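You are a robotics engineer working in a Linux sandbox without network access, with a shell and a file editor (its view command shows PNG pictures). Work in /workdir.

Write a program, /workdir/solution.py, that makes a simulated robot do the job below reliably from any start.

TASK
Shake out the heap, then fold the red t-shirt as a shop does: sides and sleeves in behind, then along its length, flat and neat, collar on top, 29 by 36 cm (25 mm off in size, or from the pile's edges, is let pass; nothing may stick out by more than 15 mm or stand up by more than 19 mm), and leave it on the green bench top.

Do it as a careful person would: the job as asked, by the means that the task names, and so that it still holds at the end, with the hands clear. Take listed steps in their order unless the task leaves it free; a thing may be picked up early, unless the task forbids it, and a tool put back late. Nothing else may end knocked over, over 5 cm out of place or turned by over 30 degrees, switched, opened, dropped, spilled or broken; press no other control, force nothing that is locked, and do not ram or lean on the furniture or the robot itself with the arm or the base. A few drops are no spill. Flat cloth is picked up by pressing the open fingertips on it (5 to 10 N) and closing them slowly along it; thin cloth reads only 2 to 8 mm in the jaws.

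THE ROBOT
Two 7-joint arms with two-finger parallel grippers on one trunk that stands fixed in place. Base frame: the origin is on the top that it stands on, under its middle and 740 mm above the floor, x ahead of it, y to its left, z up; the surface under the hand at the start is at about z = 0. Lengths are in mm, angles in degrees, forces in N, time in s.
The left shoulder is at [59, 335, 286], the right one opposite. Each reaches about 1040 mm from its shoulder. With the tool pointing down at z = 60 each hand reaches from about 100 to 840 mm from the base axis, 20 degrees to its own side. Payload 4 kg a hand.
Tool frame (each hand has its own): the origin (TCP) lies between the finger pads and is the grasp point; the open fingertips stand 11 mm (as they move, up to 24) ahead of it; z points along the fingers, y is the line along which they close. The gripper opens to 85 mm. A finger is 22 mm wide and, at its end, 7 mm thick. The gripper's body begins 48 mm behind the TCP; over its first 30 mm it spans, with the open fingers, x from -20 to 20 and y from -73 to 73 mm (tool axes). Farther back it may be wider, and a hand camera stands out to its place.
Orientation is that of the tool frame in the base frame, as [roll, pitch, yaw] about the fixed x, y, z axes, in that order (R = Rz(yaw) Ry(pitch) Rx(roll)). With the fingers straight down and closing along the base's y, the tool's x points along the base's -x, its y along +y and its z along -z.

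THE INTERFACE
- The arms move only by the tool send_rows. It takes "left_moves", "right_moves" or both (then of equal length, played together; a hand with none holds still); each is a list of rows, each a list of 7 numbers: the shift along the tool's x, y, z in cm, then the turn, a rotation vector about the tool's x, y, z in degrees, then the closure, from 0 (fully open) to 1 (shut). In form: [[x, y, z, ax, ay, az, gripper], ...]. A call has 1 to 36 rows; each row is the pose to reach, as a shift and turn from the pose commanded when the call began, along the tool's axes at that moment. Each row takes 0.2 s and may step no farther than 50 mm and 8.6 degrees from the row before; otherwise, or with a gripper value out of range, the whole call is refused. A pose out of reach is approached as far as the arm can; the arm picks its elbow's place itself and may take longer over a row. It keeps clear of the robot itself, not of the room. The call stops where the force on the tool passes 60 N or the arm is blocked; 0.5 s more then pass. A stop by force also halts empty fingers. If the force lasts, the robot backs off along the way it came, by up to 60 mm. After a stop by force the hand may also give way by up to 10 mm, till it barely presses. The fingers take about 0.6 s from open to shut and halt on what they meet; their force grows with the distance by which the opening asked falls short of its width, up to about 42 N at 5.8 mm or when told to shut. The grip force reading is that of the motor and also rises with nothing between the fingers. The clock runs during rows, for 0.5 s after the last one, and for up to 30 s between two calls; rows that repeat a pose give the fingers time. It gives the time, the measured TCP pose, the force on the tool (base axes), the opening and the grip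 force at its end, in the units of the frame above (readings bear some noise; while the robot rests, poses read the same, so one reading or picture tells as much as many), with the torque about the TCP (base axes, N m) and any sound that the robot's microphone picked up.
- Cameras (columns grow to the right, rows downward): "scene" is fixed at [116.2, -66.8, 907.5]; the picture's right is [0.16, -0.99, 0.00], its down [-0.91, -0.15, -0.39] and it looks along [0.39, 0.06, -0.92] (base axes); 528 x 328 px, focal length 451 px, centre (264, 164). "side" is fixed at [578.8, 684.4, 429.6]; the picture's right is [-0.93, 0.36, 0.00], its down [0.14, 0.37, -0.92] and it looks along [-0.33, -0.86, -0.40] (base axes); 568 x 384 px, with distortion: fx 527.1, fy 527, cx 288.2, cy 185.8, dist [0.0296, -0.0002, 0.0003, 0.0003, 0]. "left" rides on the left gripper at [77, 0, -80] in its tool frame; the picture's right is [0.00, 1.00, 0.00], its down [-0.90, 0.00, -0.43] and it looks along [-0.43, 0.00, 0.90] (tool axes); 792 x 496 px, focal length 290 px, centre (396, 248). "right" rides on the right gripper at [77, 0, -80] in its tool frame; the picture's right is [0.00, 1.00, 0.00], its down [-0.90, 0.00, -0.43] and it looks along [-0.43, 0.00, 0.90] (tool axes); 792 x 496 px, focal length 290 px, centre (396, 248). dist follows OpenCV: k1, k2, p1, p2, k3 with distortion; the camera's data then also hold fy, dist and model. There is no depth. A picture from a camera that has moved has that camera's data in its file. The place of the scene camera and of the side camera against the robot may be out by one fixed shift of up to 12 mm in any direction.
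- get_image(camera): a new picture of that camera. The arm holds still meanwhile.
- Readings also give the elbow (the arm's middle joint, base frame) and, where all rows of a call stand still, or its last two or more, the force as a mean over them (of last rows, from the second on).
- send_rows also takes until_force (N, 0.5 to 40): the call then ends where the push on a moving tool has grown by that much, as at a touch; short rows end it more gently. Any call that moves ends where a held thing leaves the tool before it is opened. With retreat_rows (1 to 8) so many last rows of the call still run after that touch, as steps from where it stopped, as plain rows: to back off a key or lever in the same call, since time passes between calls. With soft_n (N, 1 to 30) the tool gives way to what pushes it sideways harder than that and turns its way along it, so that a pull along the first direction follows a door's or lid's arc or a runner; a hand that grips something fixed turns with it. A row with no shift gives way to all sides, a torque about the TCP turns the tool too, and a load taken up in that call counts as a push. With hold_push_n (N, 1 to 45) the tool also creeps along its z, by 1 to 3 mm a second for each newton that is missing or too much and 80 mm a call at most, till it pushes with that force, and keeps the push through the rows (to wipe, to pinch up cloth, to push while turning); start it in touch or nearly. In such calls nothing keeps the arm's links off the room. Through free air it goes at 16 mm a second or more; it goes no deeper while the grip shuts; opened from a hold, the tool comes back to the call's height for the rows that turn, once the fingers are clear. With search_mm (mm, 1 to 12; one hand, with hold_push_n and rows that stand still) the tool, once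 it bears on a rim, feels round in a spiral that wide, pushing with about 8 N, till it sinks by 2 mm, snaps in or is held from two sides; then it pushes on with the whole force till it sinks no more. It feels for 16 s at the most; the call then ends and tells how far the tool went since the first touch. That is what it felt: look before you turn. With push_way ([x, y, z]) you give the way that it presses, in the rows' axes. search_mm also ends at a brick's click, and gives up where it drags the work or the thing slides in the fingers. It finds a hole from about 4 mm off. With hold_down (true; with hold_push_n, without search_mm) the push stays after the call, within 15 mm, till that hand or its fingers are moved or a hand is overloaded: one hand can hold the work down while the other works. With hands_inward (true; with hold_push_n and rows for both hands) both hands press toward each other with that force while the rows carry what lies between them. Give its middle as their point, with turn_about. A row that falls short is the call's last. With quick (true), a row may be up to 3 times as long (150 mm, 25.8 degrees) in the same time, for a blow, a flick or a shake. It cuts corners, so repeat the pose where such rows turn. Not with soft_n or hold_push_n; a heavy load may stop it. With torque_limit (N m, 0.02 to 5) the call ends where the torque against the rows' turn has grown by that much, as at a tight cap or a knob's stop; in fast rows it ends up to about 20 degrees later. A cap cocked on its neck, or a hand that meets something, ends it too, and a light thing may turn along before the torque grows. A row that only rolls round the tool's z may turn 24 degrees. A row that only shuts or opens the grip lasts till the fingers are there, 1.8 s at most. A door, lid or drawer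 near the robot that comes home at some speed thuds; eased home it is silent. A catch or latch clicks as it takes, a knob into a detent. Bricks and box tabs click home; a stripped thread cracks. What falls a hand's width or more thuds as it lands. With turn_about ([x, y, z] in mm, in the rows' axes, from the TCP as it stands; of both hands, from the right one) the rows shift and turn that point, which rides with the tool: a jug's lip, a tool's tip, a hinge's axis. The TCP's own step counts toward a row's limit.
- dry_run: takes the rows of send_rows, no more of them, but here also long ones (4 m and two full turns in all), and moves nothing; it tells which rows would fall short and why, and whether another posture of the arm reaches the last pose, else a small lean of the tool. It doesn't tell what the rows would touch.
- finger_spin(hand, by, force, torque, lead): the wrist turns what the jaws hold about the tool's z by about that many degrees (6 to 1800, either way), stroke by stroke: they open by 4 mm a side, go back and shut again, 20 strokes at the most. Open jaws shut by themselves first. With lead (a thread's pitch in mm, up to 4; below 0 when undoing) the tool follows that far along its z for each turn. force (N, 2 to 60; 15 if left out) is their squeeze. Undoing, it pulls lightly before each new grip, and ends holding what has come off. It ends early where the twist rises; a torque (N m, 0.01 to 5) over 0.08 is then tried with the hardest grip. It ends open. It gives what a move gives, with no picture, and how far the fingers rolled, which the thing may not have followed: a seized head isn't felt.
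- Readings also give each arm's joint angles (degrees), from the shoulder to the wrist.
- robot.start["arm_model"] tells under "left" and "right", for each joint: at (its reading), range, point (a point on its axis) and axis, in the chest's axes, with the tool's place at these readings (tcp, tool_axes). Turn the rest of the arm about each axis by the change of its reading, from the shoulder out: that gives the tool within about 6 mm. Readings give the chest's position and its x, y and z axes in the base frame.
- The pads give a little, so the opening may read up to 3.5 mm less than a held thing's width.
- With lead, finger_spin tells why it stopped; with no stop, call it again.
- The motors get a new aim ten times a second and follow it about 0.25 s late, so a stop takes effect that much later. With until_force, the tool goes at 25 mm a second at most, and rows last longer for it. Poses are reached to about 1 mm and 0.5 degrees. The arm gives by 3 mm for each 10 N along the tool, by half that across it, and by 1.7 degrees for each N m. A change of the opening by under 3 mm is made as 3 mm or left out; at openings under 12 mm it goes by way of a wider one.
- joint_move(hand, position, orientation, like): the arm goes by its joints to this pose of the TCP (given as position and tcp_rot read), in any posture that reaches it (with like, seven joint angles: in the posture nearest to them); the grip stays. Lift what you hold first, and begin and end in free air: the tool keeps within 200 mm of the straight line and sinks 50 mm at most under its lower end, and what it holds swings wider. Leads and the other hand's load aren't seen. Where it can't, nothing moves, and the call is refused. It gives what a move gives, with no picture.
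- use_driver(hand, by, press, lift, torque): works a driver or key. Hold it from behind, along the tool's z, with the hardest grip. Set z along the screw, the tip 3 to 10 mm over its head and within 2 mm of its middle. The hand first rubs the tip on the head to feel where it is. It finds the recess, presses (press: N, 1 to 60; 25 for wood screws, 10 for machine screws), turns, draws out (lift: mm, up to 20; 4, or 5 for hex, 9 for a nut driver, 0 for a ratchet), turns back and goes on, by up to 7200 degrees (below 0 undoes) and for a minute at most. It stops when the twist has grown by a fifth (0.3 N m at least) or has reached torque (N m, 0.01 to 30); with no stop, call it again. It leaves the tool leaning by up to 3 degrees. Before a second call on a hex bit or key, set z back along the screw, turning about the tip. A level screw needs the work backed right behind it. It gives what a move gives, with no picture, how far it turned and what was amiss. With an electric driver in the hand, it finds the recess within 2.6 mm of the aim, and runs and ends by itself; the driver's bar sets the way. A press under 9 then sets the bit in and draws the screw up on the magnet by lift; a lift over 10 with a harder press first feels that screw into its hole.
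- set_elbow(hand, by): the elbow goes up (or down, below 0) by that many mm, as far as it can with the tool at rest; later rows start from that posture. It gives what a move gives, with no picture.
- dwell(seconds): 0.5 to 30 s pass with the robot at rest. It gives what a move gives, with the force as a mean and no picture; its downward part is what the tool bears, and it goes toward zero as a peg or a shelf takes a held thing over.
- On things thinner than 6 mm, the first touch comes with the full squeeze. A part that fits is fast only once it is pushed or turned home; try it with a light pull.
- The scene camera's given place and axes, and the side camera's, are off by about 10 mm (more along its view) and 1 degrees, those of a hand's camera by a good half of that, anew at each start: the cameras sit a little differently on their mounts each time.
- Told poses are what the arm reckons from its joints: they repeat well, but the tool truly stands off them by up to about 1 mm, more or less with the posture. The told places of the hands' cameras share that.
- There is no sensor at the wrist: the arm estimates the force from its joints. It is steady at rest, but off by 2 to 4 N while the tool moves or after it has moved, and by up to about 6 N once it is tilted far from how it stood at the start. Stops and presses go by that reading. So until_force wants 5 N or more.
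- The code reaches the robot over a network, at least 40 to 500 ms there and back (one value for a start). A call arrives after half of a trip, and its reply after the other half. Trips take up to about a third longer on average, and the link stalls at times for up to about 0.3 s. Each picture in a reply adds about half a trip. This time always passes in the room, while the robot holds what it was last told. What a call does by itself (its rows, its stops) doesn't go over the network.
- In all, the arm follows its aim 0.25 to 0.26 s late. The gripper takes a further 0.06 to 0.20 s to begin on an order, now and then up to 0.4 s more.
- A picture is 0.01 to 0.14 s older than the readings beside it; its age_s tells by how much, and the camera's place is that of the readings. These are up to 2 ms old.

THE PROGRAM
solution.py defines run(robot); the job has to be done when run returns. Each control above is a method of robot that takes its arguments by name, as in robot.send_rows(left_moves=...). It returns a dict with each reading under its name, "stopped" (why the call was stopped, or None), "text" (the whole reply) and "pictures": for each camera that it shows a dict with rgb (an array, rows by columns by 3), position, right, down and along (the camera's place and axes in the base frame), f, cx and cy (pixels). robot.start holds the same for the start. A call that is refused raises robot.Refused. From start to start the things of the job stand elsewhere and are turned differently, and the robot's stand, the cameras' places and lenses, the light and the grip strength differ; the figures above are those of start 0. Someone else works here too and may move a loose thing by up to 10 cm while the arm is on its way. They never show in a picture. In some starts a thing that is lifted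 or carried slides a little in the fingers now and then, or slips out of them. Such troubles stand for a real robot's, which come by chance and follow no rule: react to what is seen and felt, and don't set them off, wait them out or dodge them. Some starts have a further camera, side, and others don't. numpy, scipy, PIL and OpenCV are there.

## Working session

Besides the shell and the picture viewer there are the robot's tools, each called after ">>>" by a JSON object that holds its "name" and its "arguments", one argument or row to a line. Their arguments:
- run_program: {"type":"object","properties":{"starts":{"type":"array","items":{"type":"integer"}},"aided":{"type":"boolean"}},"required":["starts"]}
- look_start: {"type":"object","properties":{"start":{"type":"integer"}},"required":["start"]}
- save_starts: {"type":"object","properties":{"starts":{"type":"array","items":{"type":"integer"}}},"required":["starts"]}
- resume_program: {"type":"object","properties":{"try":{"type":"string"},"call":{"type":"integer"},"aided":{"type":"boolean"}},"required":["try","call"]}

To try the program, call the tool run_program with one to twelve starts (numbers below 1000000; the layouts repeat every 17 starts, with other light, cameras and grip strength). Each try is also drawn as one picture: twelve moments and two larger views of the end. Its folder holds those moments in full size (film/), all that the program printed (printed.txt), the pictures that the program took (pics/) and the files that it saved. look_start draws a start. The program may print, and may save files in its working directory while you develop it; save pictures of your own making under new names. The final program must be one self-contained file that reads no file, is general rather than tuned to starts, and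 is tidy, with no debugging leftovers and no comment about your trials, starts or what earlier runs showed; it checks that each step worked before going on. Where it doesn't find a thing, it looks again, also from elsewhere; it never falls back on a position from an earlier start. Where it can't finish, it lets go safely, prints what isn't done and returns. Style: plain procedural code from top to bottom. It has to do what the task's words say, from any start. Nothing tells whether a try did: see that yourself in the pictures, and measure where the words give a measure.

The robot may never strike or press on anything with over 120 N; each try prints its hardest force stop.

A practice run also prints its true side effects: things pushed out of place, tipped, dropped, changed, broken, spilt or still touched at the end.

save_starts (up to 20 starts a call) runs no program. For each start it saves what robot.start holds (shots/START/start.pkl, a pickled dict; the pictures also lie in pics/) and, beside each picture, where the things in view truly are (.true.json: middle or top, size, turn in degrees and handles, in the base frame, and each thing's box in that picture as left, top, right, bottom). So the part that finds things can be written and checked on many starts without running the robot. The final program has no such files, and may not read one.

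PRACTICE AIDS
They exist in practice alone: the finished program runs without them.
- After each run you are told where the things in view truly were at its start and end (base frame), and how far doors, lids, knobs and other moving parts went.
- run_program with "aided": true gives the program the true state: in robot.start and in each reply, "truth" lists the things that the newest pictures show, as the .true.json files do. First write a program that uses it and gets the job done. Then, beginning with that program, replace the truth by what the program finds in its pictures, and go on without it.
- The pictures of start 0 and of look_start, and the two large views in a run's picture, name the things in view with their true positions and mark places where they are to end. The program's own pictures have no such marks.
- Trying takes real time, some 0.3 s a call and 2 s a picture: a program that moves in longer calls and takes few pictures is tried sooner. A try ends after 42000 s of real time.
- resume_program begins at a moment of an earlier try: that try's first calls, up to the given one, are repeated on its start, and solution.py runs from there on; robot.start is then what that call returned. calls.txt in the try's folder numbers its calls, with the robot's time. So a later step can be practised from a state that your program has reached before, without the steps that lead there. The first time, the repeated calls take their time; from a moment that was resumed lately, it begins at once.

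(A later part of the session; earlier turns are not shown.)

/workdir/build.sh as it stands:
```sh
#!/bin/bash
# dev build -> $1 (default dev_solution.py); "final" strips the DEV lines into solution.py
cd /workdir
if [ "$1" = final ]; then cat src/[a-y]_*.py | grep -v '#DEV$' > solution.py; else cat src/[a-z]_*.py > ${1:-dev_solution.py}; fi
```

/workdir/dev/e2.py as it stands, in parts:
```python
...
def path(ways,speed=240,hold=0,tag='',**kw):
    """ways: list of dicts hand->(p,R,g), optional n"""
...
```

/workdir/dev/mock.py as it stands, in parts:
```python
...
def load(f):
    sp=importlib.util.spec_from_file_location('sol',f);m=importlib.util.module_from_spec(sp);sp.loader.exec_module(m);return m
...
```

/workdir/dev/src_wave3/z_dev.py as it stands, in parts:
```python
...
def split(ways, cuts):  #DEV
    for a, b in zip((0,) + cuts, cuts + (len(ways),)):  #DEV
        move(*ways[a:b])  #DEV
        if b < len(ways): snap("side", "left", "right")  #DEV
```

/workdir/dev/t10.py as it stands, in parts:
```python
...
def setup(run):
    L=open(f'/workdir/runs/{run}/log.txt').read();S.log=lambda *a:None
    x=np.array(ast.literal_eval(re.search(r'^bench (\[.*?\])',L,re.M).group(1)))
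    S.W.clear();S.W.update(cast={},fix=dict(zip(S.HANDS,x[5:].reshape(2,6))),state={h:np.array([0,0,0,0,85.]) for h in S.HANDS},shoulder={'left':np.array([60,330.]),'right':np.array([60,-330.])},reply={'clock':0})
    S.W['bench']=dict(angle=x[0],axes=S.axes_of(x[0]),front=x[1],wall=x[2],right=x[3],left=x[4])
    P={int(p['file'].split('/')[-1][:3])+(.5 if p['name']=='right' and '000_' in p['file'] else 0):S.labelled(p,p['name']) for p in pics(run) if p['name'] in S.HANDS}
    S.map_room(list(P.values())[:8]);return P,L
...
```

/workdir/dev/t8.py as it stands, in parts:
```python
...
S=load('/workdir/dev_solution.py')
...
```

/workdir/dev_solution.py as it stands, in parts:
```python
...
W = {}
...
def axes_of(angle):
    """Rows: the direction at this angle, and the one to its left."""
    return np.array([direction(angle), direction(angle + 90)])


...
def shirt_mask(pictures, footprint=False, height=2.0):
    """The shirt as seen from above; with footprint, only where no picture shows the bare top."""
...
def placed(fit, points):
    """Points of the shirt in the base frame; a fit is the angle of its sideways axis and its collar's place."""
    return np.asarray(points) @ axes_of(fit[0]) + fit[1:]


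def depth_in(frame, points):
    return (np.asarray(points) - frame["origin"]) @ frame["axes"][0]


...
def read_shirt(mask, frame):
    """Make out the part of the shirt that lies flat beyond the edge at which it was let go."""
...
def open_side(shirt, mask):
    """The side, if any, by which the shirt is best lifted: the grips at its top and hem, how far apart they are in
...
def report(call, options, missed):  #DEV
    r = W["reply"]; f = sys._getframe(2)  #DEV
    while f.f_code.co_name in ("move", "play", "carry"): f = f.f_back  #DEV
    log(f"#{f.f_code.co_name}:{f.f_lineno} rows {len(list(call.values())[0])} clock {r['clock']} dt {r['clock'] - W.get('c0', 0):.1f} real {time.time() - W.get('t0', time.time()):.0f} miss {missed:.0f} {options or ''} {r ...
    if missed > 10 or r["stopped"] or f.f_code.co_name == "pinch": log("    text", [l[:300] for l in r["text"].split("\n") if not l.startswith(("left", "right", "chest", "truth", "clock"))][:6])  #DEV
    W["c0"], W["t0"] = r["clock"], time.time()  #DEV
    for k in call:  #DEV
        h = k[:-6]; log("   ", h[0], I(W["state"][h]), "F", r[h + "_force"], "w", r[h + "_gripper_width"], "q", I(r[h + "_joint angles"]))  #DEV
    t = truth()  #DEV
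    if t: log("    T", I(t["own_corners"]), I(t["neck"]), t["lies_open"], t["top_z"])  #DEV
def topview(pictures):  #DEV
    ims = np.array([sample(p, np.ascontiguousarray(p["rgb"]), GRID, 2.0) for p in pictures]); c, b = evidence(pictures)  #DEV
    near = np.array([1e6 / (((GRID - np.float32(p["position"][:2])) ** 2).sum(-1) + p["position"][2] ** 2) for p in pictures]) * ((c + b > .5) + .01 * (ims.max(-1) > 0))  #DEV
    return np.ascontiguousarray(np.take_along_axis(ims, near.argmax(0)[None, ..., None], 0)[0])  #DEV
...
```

View /workdir/v/c.png

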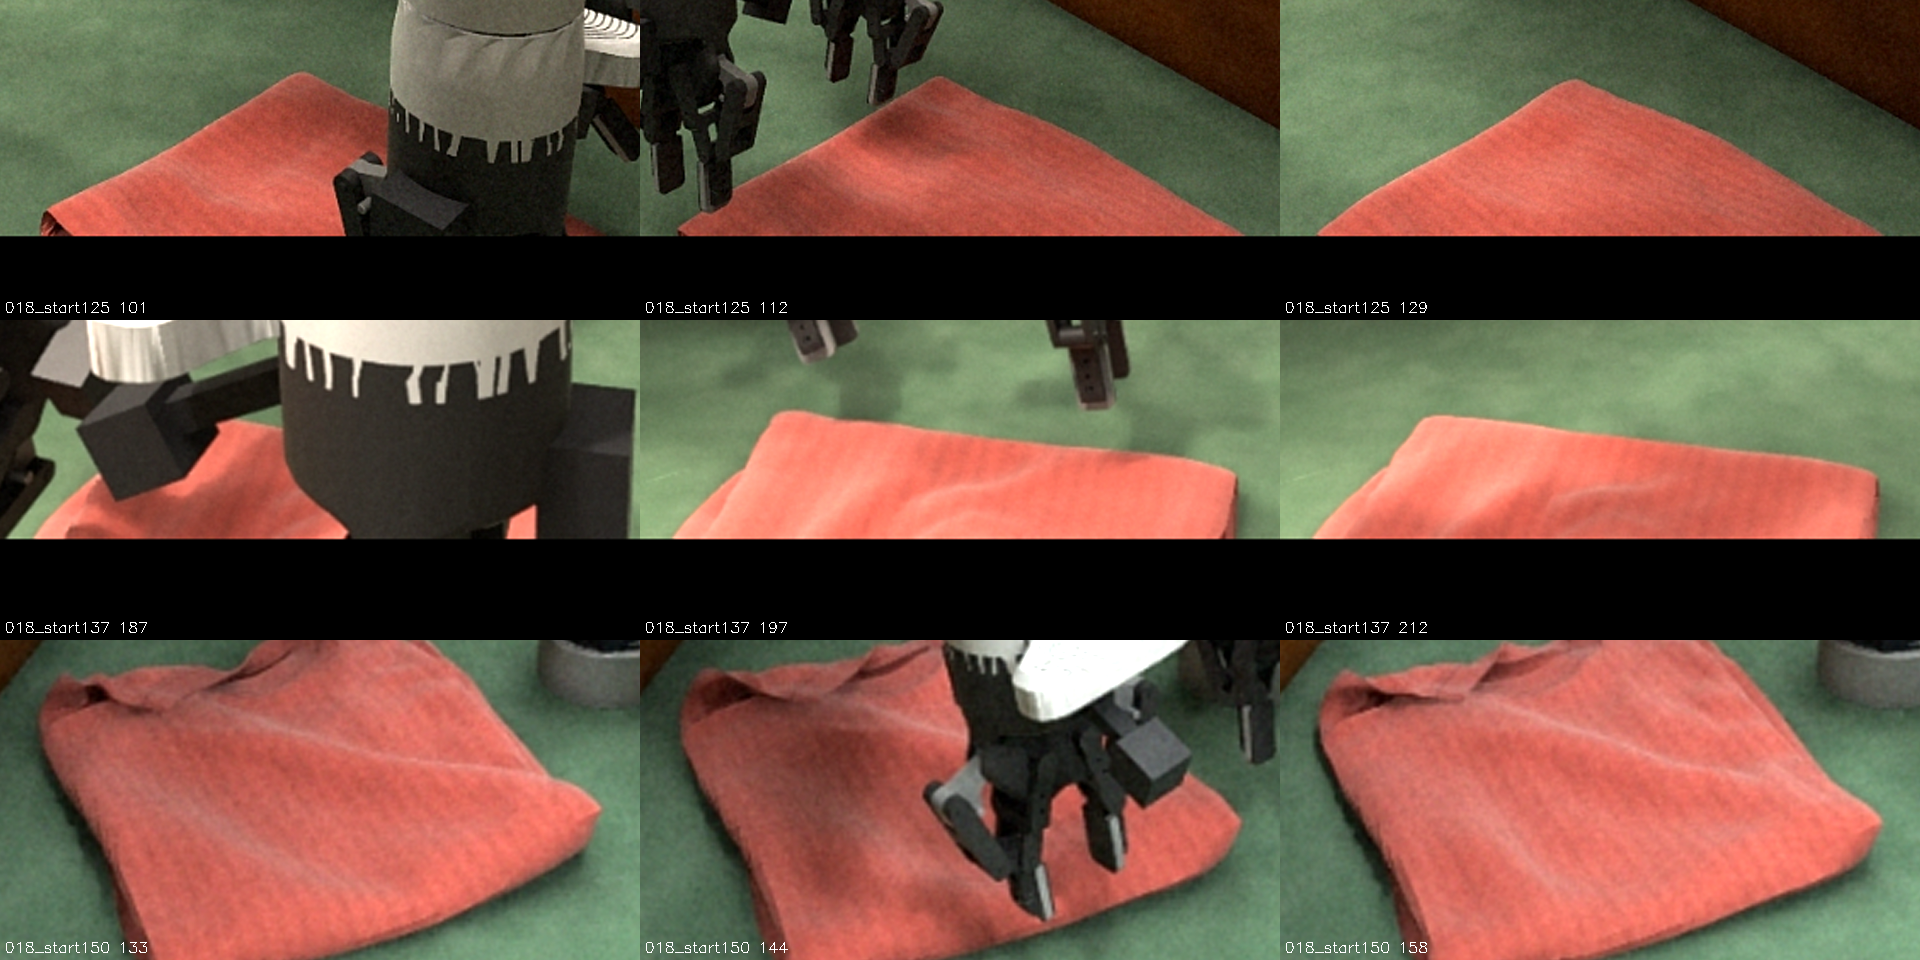

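View /workdir/v/a.png

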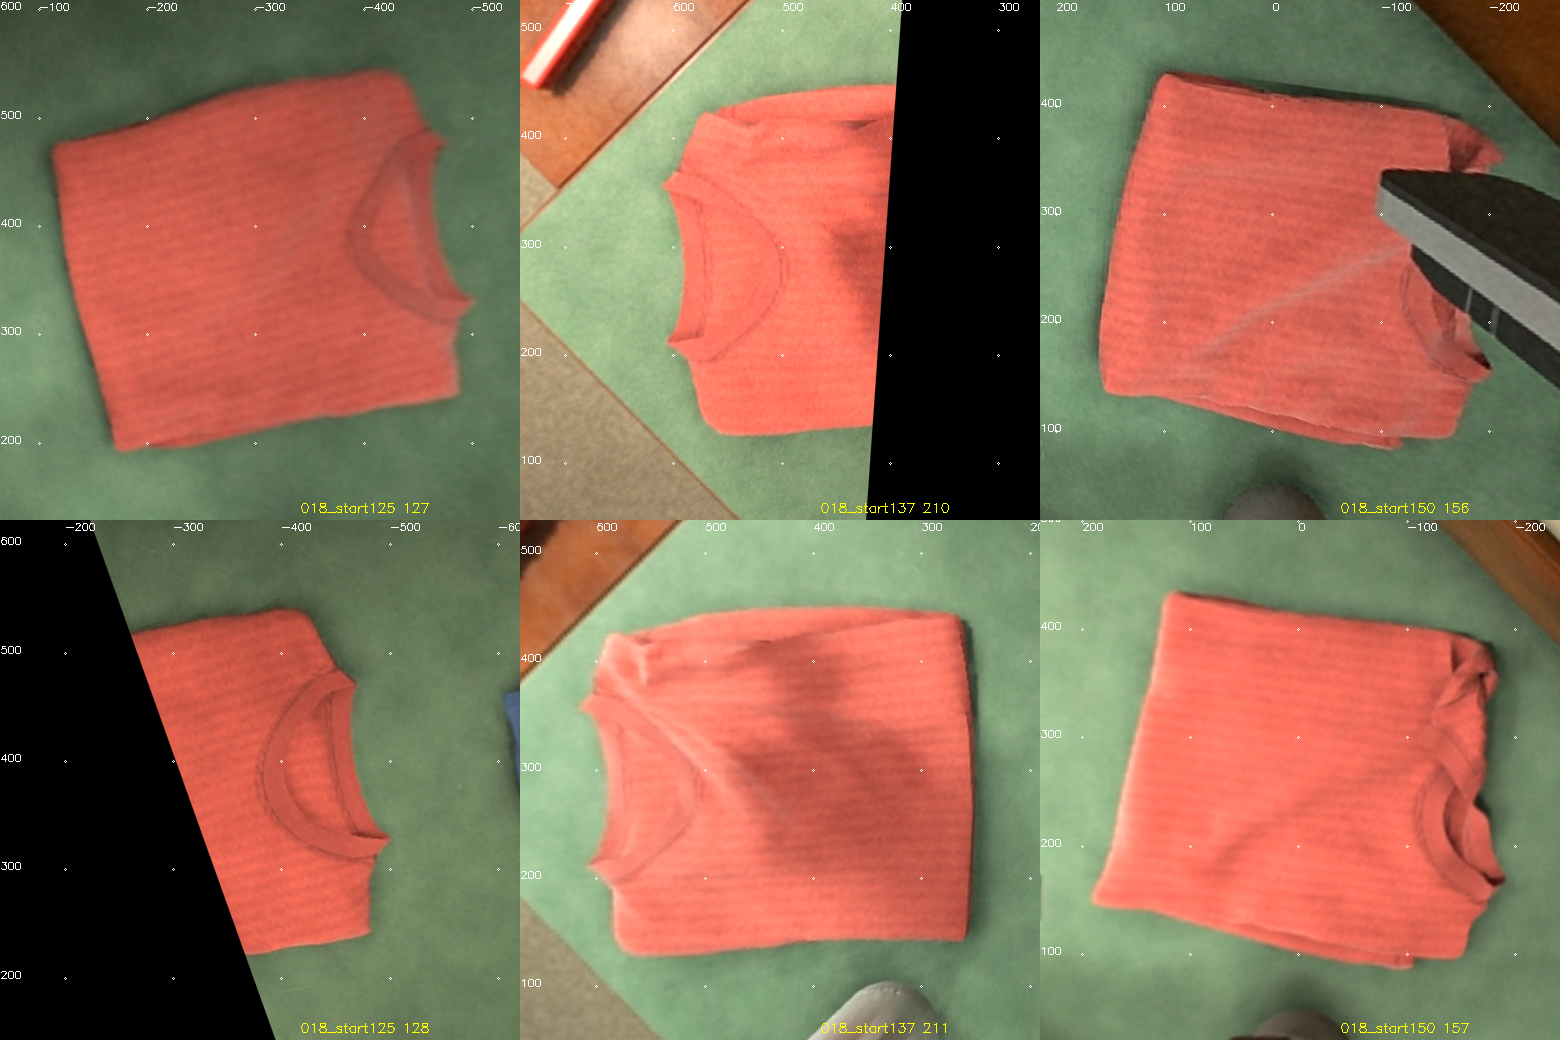

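```bash
cd /workdir; cat dev/t8.py | head -4; cat dev/t11.py | head -30; grep -nE "^#lay_down|^=====|^frame" -A0 runs/016_start106/log.txt | cut -c1-120 | head -12; grep -B9 -m1 "'hangs': 2" runs/017_start109/log.txt | cut -c1-130; ls runs/016_start106/pics | grep png | tr '\n' ' ' | cut -c1-700; cat runs/018_start119/pics/060_left.json | tr -d ' \n' | cut -c1-400; cat loc/o_*_2[12].txt | grep -iE "error|Traceback|line " | sort | uniq -c | head; for f in loc/o_*_2[12].txt; do echo "$f $(grep -v holds $f | grep -v "^The shirt is sh" | cut -c1-50 | tr '\n' '|' | sed 's/; letting go and looking a*g*a*i*n*\.*//g' | cut -c1-230)"; done
```

```text
import sys,glob,json,numpy as np,cv2,pickle
sys.path.insert(0,'/workdir/dev')
from mock import load
S=load('/workdir/dev_solution.py')
import sys; sys.path.insert(0,'/workdir/dev')
from t10 import *
def frames(L):
    F={}
    for c,d in re.findall(r'^frame (-?1) (\{.*\})',L,re.M):
        d=ast.literal_eval(d);d.update(origin=np.array(d['origin'],float),axes=S.axes_of(d['angle']),collar=int(c));F[int(c)]=d
    return F
def states(run):
    P,L=setup(run);F=frames(L);ks=sorted(P);scene=sorted(int(f.split('/')[-1][:3]) for f in glob.glob(f'/workdir/runs/{run}/pics/*_scene.png'))
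    for k in scene:
        j=[a for a in ks if k-4<a<k]
        if len(j)>=2 and k>0 and P[j[-1]]['position'][2]>400 and abs(P[j[-1]]['along'][2])>.7 and j[-1]-j[-2]==1:
            pp=[P[j[-2]],P[j[-1]]];m=S.shirt_mask(pp)
            if m is None:continue
            o=S.outline_of(m);f=min(F.values(),key=lambda f:abs(np.percentile(S.depth_in(f,o),3))+abs((o.mean(0)-f['origin'])@f['axes'][1])/3)
            yield k,pp,m,f
def draw(pp,m,f,lines=(),dots=(),txt=''):
    im=S.topview(pp);px=lambda p:np.round((np.asarray(p)[...,::-1]-S.CORNER[::-1])/S.CELL).astype(np.int32)
    for l,col in zip(lines,[(255,255,0),(0,255,255),(255,255,255)]):cv2.polylines(im,[px(l)],True,col)
    for d in dots:cv2.circle(im,tuple(px(d[:2]).tolist()),4,(255,255,255),1)
    cx,cy=S.cell_of(S.spot_in(f,230,0,0)[:2]);im=np.ascontiguousarray(im[cx-170:cx+170,cy-250:cy+250][::-1,::-1,::-1]);cv2.putText(im,txt,(2,14),0,.5,(255,255,255));return im
def sheet(ims,cols=3,out='/workdir/v/a.png'):
    ims=ims+[ims[0]*0]*(-len(ims)%cols);cv2.imwrite(out,np.vstack([np.hstack(ims[i:i+cols]) for i in range(0,len(ims),cols)]))
if __name__=='__main__':
    ims=[]
    for run in sys.argv[1:]:
        for k,pp,m,f in states(run):
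            S.log=lambda *a:print(run,k,*a);sh=S.read_shirt(m,f)
            if sh:S.folded_edge(sh,f);S.front_is_up(sh,pp)
            ims.append(draw(pp,m,f,[S.outline_of(m)]+([S.placed(sh['fit'],S.OUTLINE)] if sh else []),[q for q,ok in [S.locate(sh,p*[sd,1]) for sd in (1,-1) for p in (S.SHOULDER_GRIP,S.HEM_GRIP)] if ok>.5] if sh else [],txt=f'{run} {k}'))
34:frame 1 {'cost': 82, 'origin': [120, 164], 'angle': -15, 'extent': 510} [560, 400]
--
39:frame -1 {'cost': 109, 'origin': [115, 176], 'angle': -12, 'extent': 418} [450, 410]
--
42:frame 0 {'cost': 52, 'origin': [145, 236], 'angle': -21, 'extent': 480} [560, 400]
--
45:frame 0 {'cost': 34, 'origin': [120, 200], 'angle': -18, 'extent': 482} [560, 405]
46:===== {'folds': 0, 'hangs': 0, 'stuck': 0} 21.0
--
171:#lay_down:1036 rows 1 clock 160.3 dt 1.0 real 28 miss 2  
--
180:#lay_down:1038 rows 31 clock 171.4 dt 8.4 real 231 miss 2  
    r [70, -136, 110, 72, 38, 2, -1] F [-1.0, 0.5, 0.0] w 38.4 q [77, 6, -13, 140, 4, 37, -21]
    T [[65, -158, 30], [483, -234, 2], [718, 271, 7], [387, 258, 12]] [382, 436, 2] 0.84 30.0
choose of 4 [(2, 0, 0)] 
#travel:900 rows 12 clock 276.3 dt 4.0 real 15 miss 1  
    l [518, 256, 450, 72, 85, 0, 0] F [1.3, 0.0, -0.4] w 85.2 q [14, 17, 8, 57, -3, 99, -80]
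    r [430, -157, 450, 72, 85, 0, 0] F [-2.0, 0.0, -1.6] w 85.2 q [45, 11, 27, 66, -6, 100, 53]
    T [[65, -158, 30], [483, -234, 2], [718, 271, 7], [387, 258, 12]] [382, 436, 2] 0.84 30.0
elbow right [45, 11, 27, 66, -6, 100, 53] [45, 11, 27, 66, -6, 100, 53] 277.4
    TS {'name': 'red t-shirt', 'centre': [374.0, 139.0, 4.0], 'corners': [[266.0, 451.0, 7.0], [59.0, -162.0, 19.0], [494.0, -242.
===== {'folds': 0, 'hangs': 2, 'stuck': 0} 277.4
000_left.png 000_right.png 000_scene.png 000_side.png 005_left.png 006_right.png 010_left.png 011_right.png 013_left.png 014_right.png 018_left.png 026_right.png 028_right.png 039_left.png 041_left.png 051_right.png 053_right.png 070_left.png 071_right.png 072_side.png 073_scene.png 075_left.png 076_right.png 090_left.png 091_right.png 092_side.png 093_scene.png 095_left.png 096_right.png 107_left.png 108_right.png 109_side.png 110_scene.png 112_left.png 113_right.png 124_left.png 125_right.png 126_side.png 127_scene.png 129_left.png 130_right.png 140_left.png 141_right.png 142_side.png 143_scene.png 145_left.png 146_right.png 
{"position":[461.6,146.8,540.9],"right":[0.9878,-0.1008,0.1189],"down":[-0.1463,-0.863,0.4837],"along":[0.0538,-0.4951,-0.8672],"f":289.5,"cx":396.0,"cy":248.0,"age_s":0.037}
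loc/o_*_2[12].txt cat: 'loc/o_*_2[12].txt': No such file or directory
grep: loc/o_*_2[12].txt: No such file or directory
```

```bash
cd /workdir; cat > dev/ds.py <<'E'
# dataset of real laid states -> /workdir/loc/ds.pkl
import sys; sys.path.insert(0,'/workdir/dev')
from t10 import *
out=[]
for run in sorted(r.split('/')[-1] for r in glob.glob('/workdir/runs/01[678]_*')):
    P,L=setup(run);F=[]
    for c,d,l in re.findall(r'^frame (-?\d) (\{.*\}) (\[.*\])',L,re.M):
        d=ast.literal_eval(d);d.update(origin=np.array(d['origin'],float),axes=S.axes_of(d['angle']),collar=int(c));F.append(d)
    ks=sorted(P);scene=sorted(int(f.split('/')[-1][:3]) for f in glob.glob(f'/workdir/runs/{run}/pics/*_scene.png'))
    looks=[]
    for k in scene:
        j=[a for a in ks if k-4<a<k]
        if k>0 and len(j)>=2 and P[j[-1]]['position'][2]>400 and j[-1]-j[-2]==1:looks.append((k,[P[j[-2]],P[j[-1]]]))
    lines=L.split('\n');marks=[];hands=None;T=None;kind=None
    for i,l in enumerate(lines):
        if l.startswith('#lay_down') and lines[i+1].startswith('    l [') and lines[i+2].startswith('    r ['):
            h=[np.array(ast.literal_eval(re.search(r'\[.*?\]',x).group(0))) for x in lines[i+1:i+3]]
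            if h[0][2]<200:hands=h
        if l.startswith('#shake_out'):kind=0
        if l.startswith('#hang_by_side'):kind=1
        if l.startswith('    TS'):
            T=ast.literal_eval(l[7:])
            if lines[i+1].startswith('====='):marks.append((lines[i+1],hands,T,kind))
    print(run,len(looks),len(marks))
    for (k,pp),(l,h,T,kind) in zip(looks,marks):
        if "'folds': 0" not in l or h is None:continue
        f=min([f for f in F if abs(f['collar'])==kind],key=lambda f:sum(abs(S.depth_in(f,x[:2])-10) for x in h)+.02*abs((h[0][:2]+h[1][:2])/2-f['origin']).sum())
        m=S.shirt_mask(pp);im=S.topview(pp)
        out.append(dict(name=f"{run[2]}_{run[9:]}@{float(l.split()[-1]):.0f}",run=run,k=k,frame=f,mask=np.packbits(m),top=cv2.imencode('.jpg',im)[1],T=T,hands=h,room=S.W['room'].astype(np.int16),bench=S.W['bench'],frames={f['collar']:f for f in F if f['collar']}))
pickle.dump(out,open('/workdir/loc/ds.pkl','wb'));print(len(out))
E
./build.sh; OMP_NUM_THREADS=2 timeout 570 python3 dev/ds.py | tr '\n' ';'
```

```text
016_start105 6 6;016_start106 5 5;016_start115 5 5;016_start116 3 3;016_start34 6 6;016_start40 5 5;017_start109 3 5;017_start114 5 6;017_start120 6 6;017_start122 3 3;017_start132 6 6;017_start133 3 4;018_start119 8 8;018_start123 8 8;018_start125 5 5;018_start137 6 7;018_start139 5 5;018_start150 6 6;77;
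```

```bash
cd /workdir; python3 - <<'E'
s=open('dev/ds.py').read()
s=s.replace("j=[a for a in ks if k-4<a<k]","j=[a for a in ks if k-5<a<k]").replace("P[j[-1]]['position'][2]>400 and j[-1]-j[-2]==1","P[j[-1]]['position'][2]>300")
open('dev/ds.py','w').write(s)
E
OMP_NUM_THREADS=2 timeout 570 python3 dev/ds.py | tr '\n' ';'
cat > dev/dv.py <<'E'
# view dataset states with the present logic
import sys; sys.path.insert(0,'/workdir/dev')
from t10 import *
D=pickle.load(open('/workdir/loc/ds.pkl','rb'))
def use(d):
    S.W.update(room=d['room'].astype(np.float32),bench=d['bench'],frames=d['frames']);S.log=lambda *a:None
    return np.unpackbits(d['mask'])[:700*1100].reshape(700,1100)
def draw(d,lines=(),dots=(),txt='',tdots=True):
    im=cv2.imdecode(d['top'],1);im=np.uint8(np.clip(im*1.3,0,255));f=d['frame'];s=2.5
    u,v=np.meshgrid(np.arange(400),np.arange(260));pts=f['origin']+np.dstack([600-v*s,500-u*s])@f['axes'];c=((pts-S.CORNER)/S.CELL).astype(np.float32)
    im=np.ascontiguousarray(cv2.remap(im,c[...,1],c[...,0],1)[:,:,::-1])
    px=lambda p:np.round(([600,500]-(np.asarray(p)[...,:2]-f['origin'])@f['axes'].T)[...,::-1]/s).astype(np.int32)
    for l,col in zip(lines,[(255,255,0),(0,255,255),(255,255,255)]):
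        if l is not None:cv2.polylines(im,[px(l)],True,col)
    for p in dots:cv2.circle(im,tuple(px(p).tolist()),4,(255,255,255),2)
    if tdots:
        for p,t in zip(d['T']['own_corners']+[d['T']['neck']],'hHsSn'):cv2.putText(im,t,tuple((px(p)+[-4,4]).tolist()),0,.45,(255,80,0),2)
    cv2.putText(im,d['name']+' '+txt,(2,12),0,.42,(255,255,255));return im
def sheet(ims,cols=5,out='/workdir/v/a.png'):
    ims=ims+[ims[0]*0]*(-len(ims)%cols);cv2.imwrite(out,np.vstack([np.hstack(ims[i:i+cols]) for i in range(0,len(ims),cols)]))
if __name__=='__main__':
    ims=[]
    for d in D:
        m=use(d);sh=S.read_shirt(m,d['frame']);fl=None;side=None
        if sh:
            side=S.open_side(sh,m);f=d['frame'];o=S.placed(sh['fit'],S.OUTLINE);dep=S.depth_in(f,o)-np.median(S.depth_in(f,sh['near']))
            fl=(o-2*dep[:,None]*f['axes'][0])[dep<0];fl=fl if len(fl)>2 else None
        ims.append(draw(d,[S.placed(sh['fit'],S.OUTLINE),fl] if sh else [],[side['top'],side['hem']] if side else [],f"c{d['frame']['collar']} "+(f"{sh['share']:.2f} {'exact' if side and side['exact'] else ''}" if sh else 'nofit')))
    for i in range(0,len(ims),30):sheet(ims[i:i+30],5,f'/workdir/v/d{i//30}.png')
E
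OMP_NUM_THREADS=2 timeout 570 python3 dev/dv.py
```

```text
016_start105 6 6;016_start106 5 5;016_start115 5 5;016_start116 3 3;016_start34 6 6;016_start40 5 5;017_start109 5 5;017_start114 6 6;017_start120 6 6;017_start122 3 3;017_start132 6 6;017_start133 4 4;018_start119 8 8;018_start123 8 8;018_start125 5 5;018_start137 7 7;018_start139 5 5;018_start150 6 6;77;numpy/_core/fromnumeric.py:3860: RuntimeWarning: Mean of empty slice.
  return _methods._mean(a, axis=axis, dtype=dtype,
numpy/_core/_methods.py:144: RuntimeWarning: invalid value encountered in scalar divide
  ret = ret.dtype.type(ret / rcount)
```

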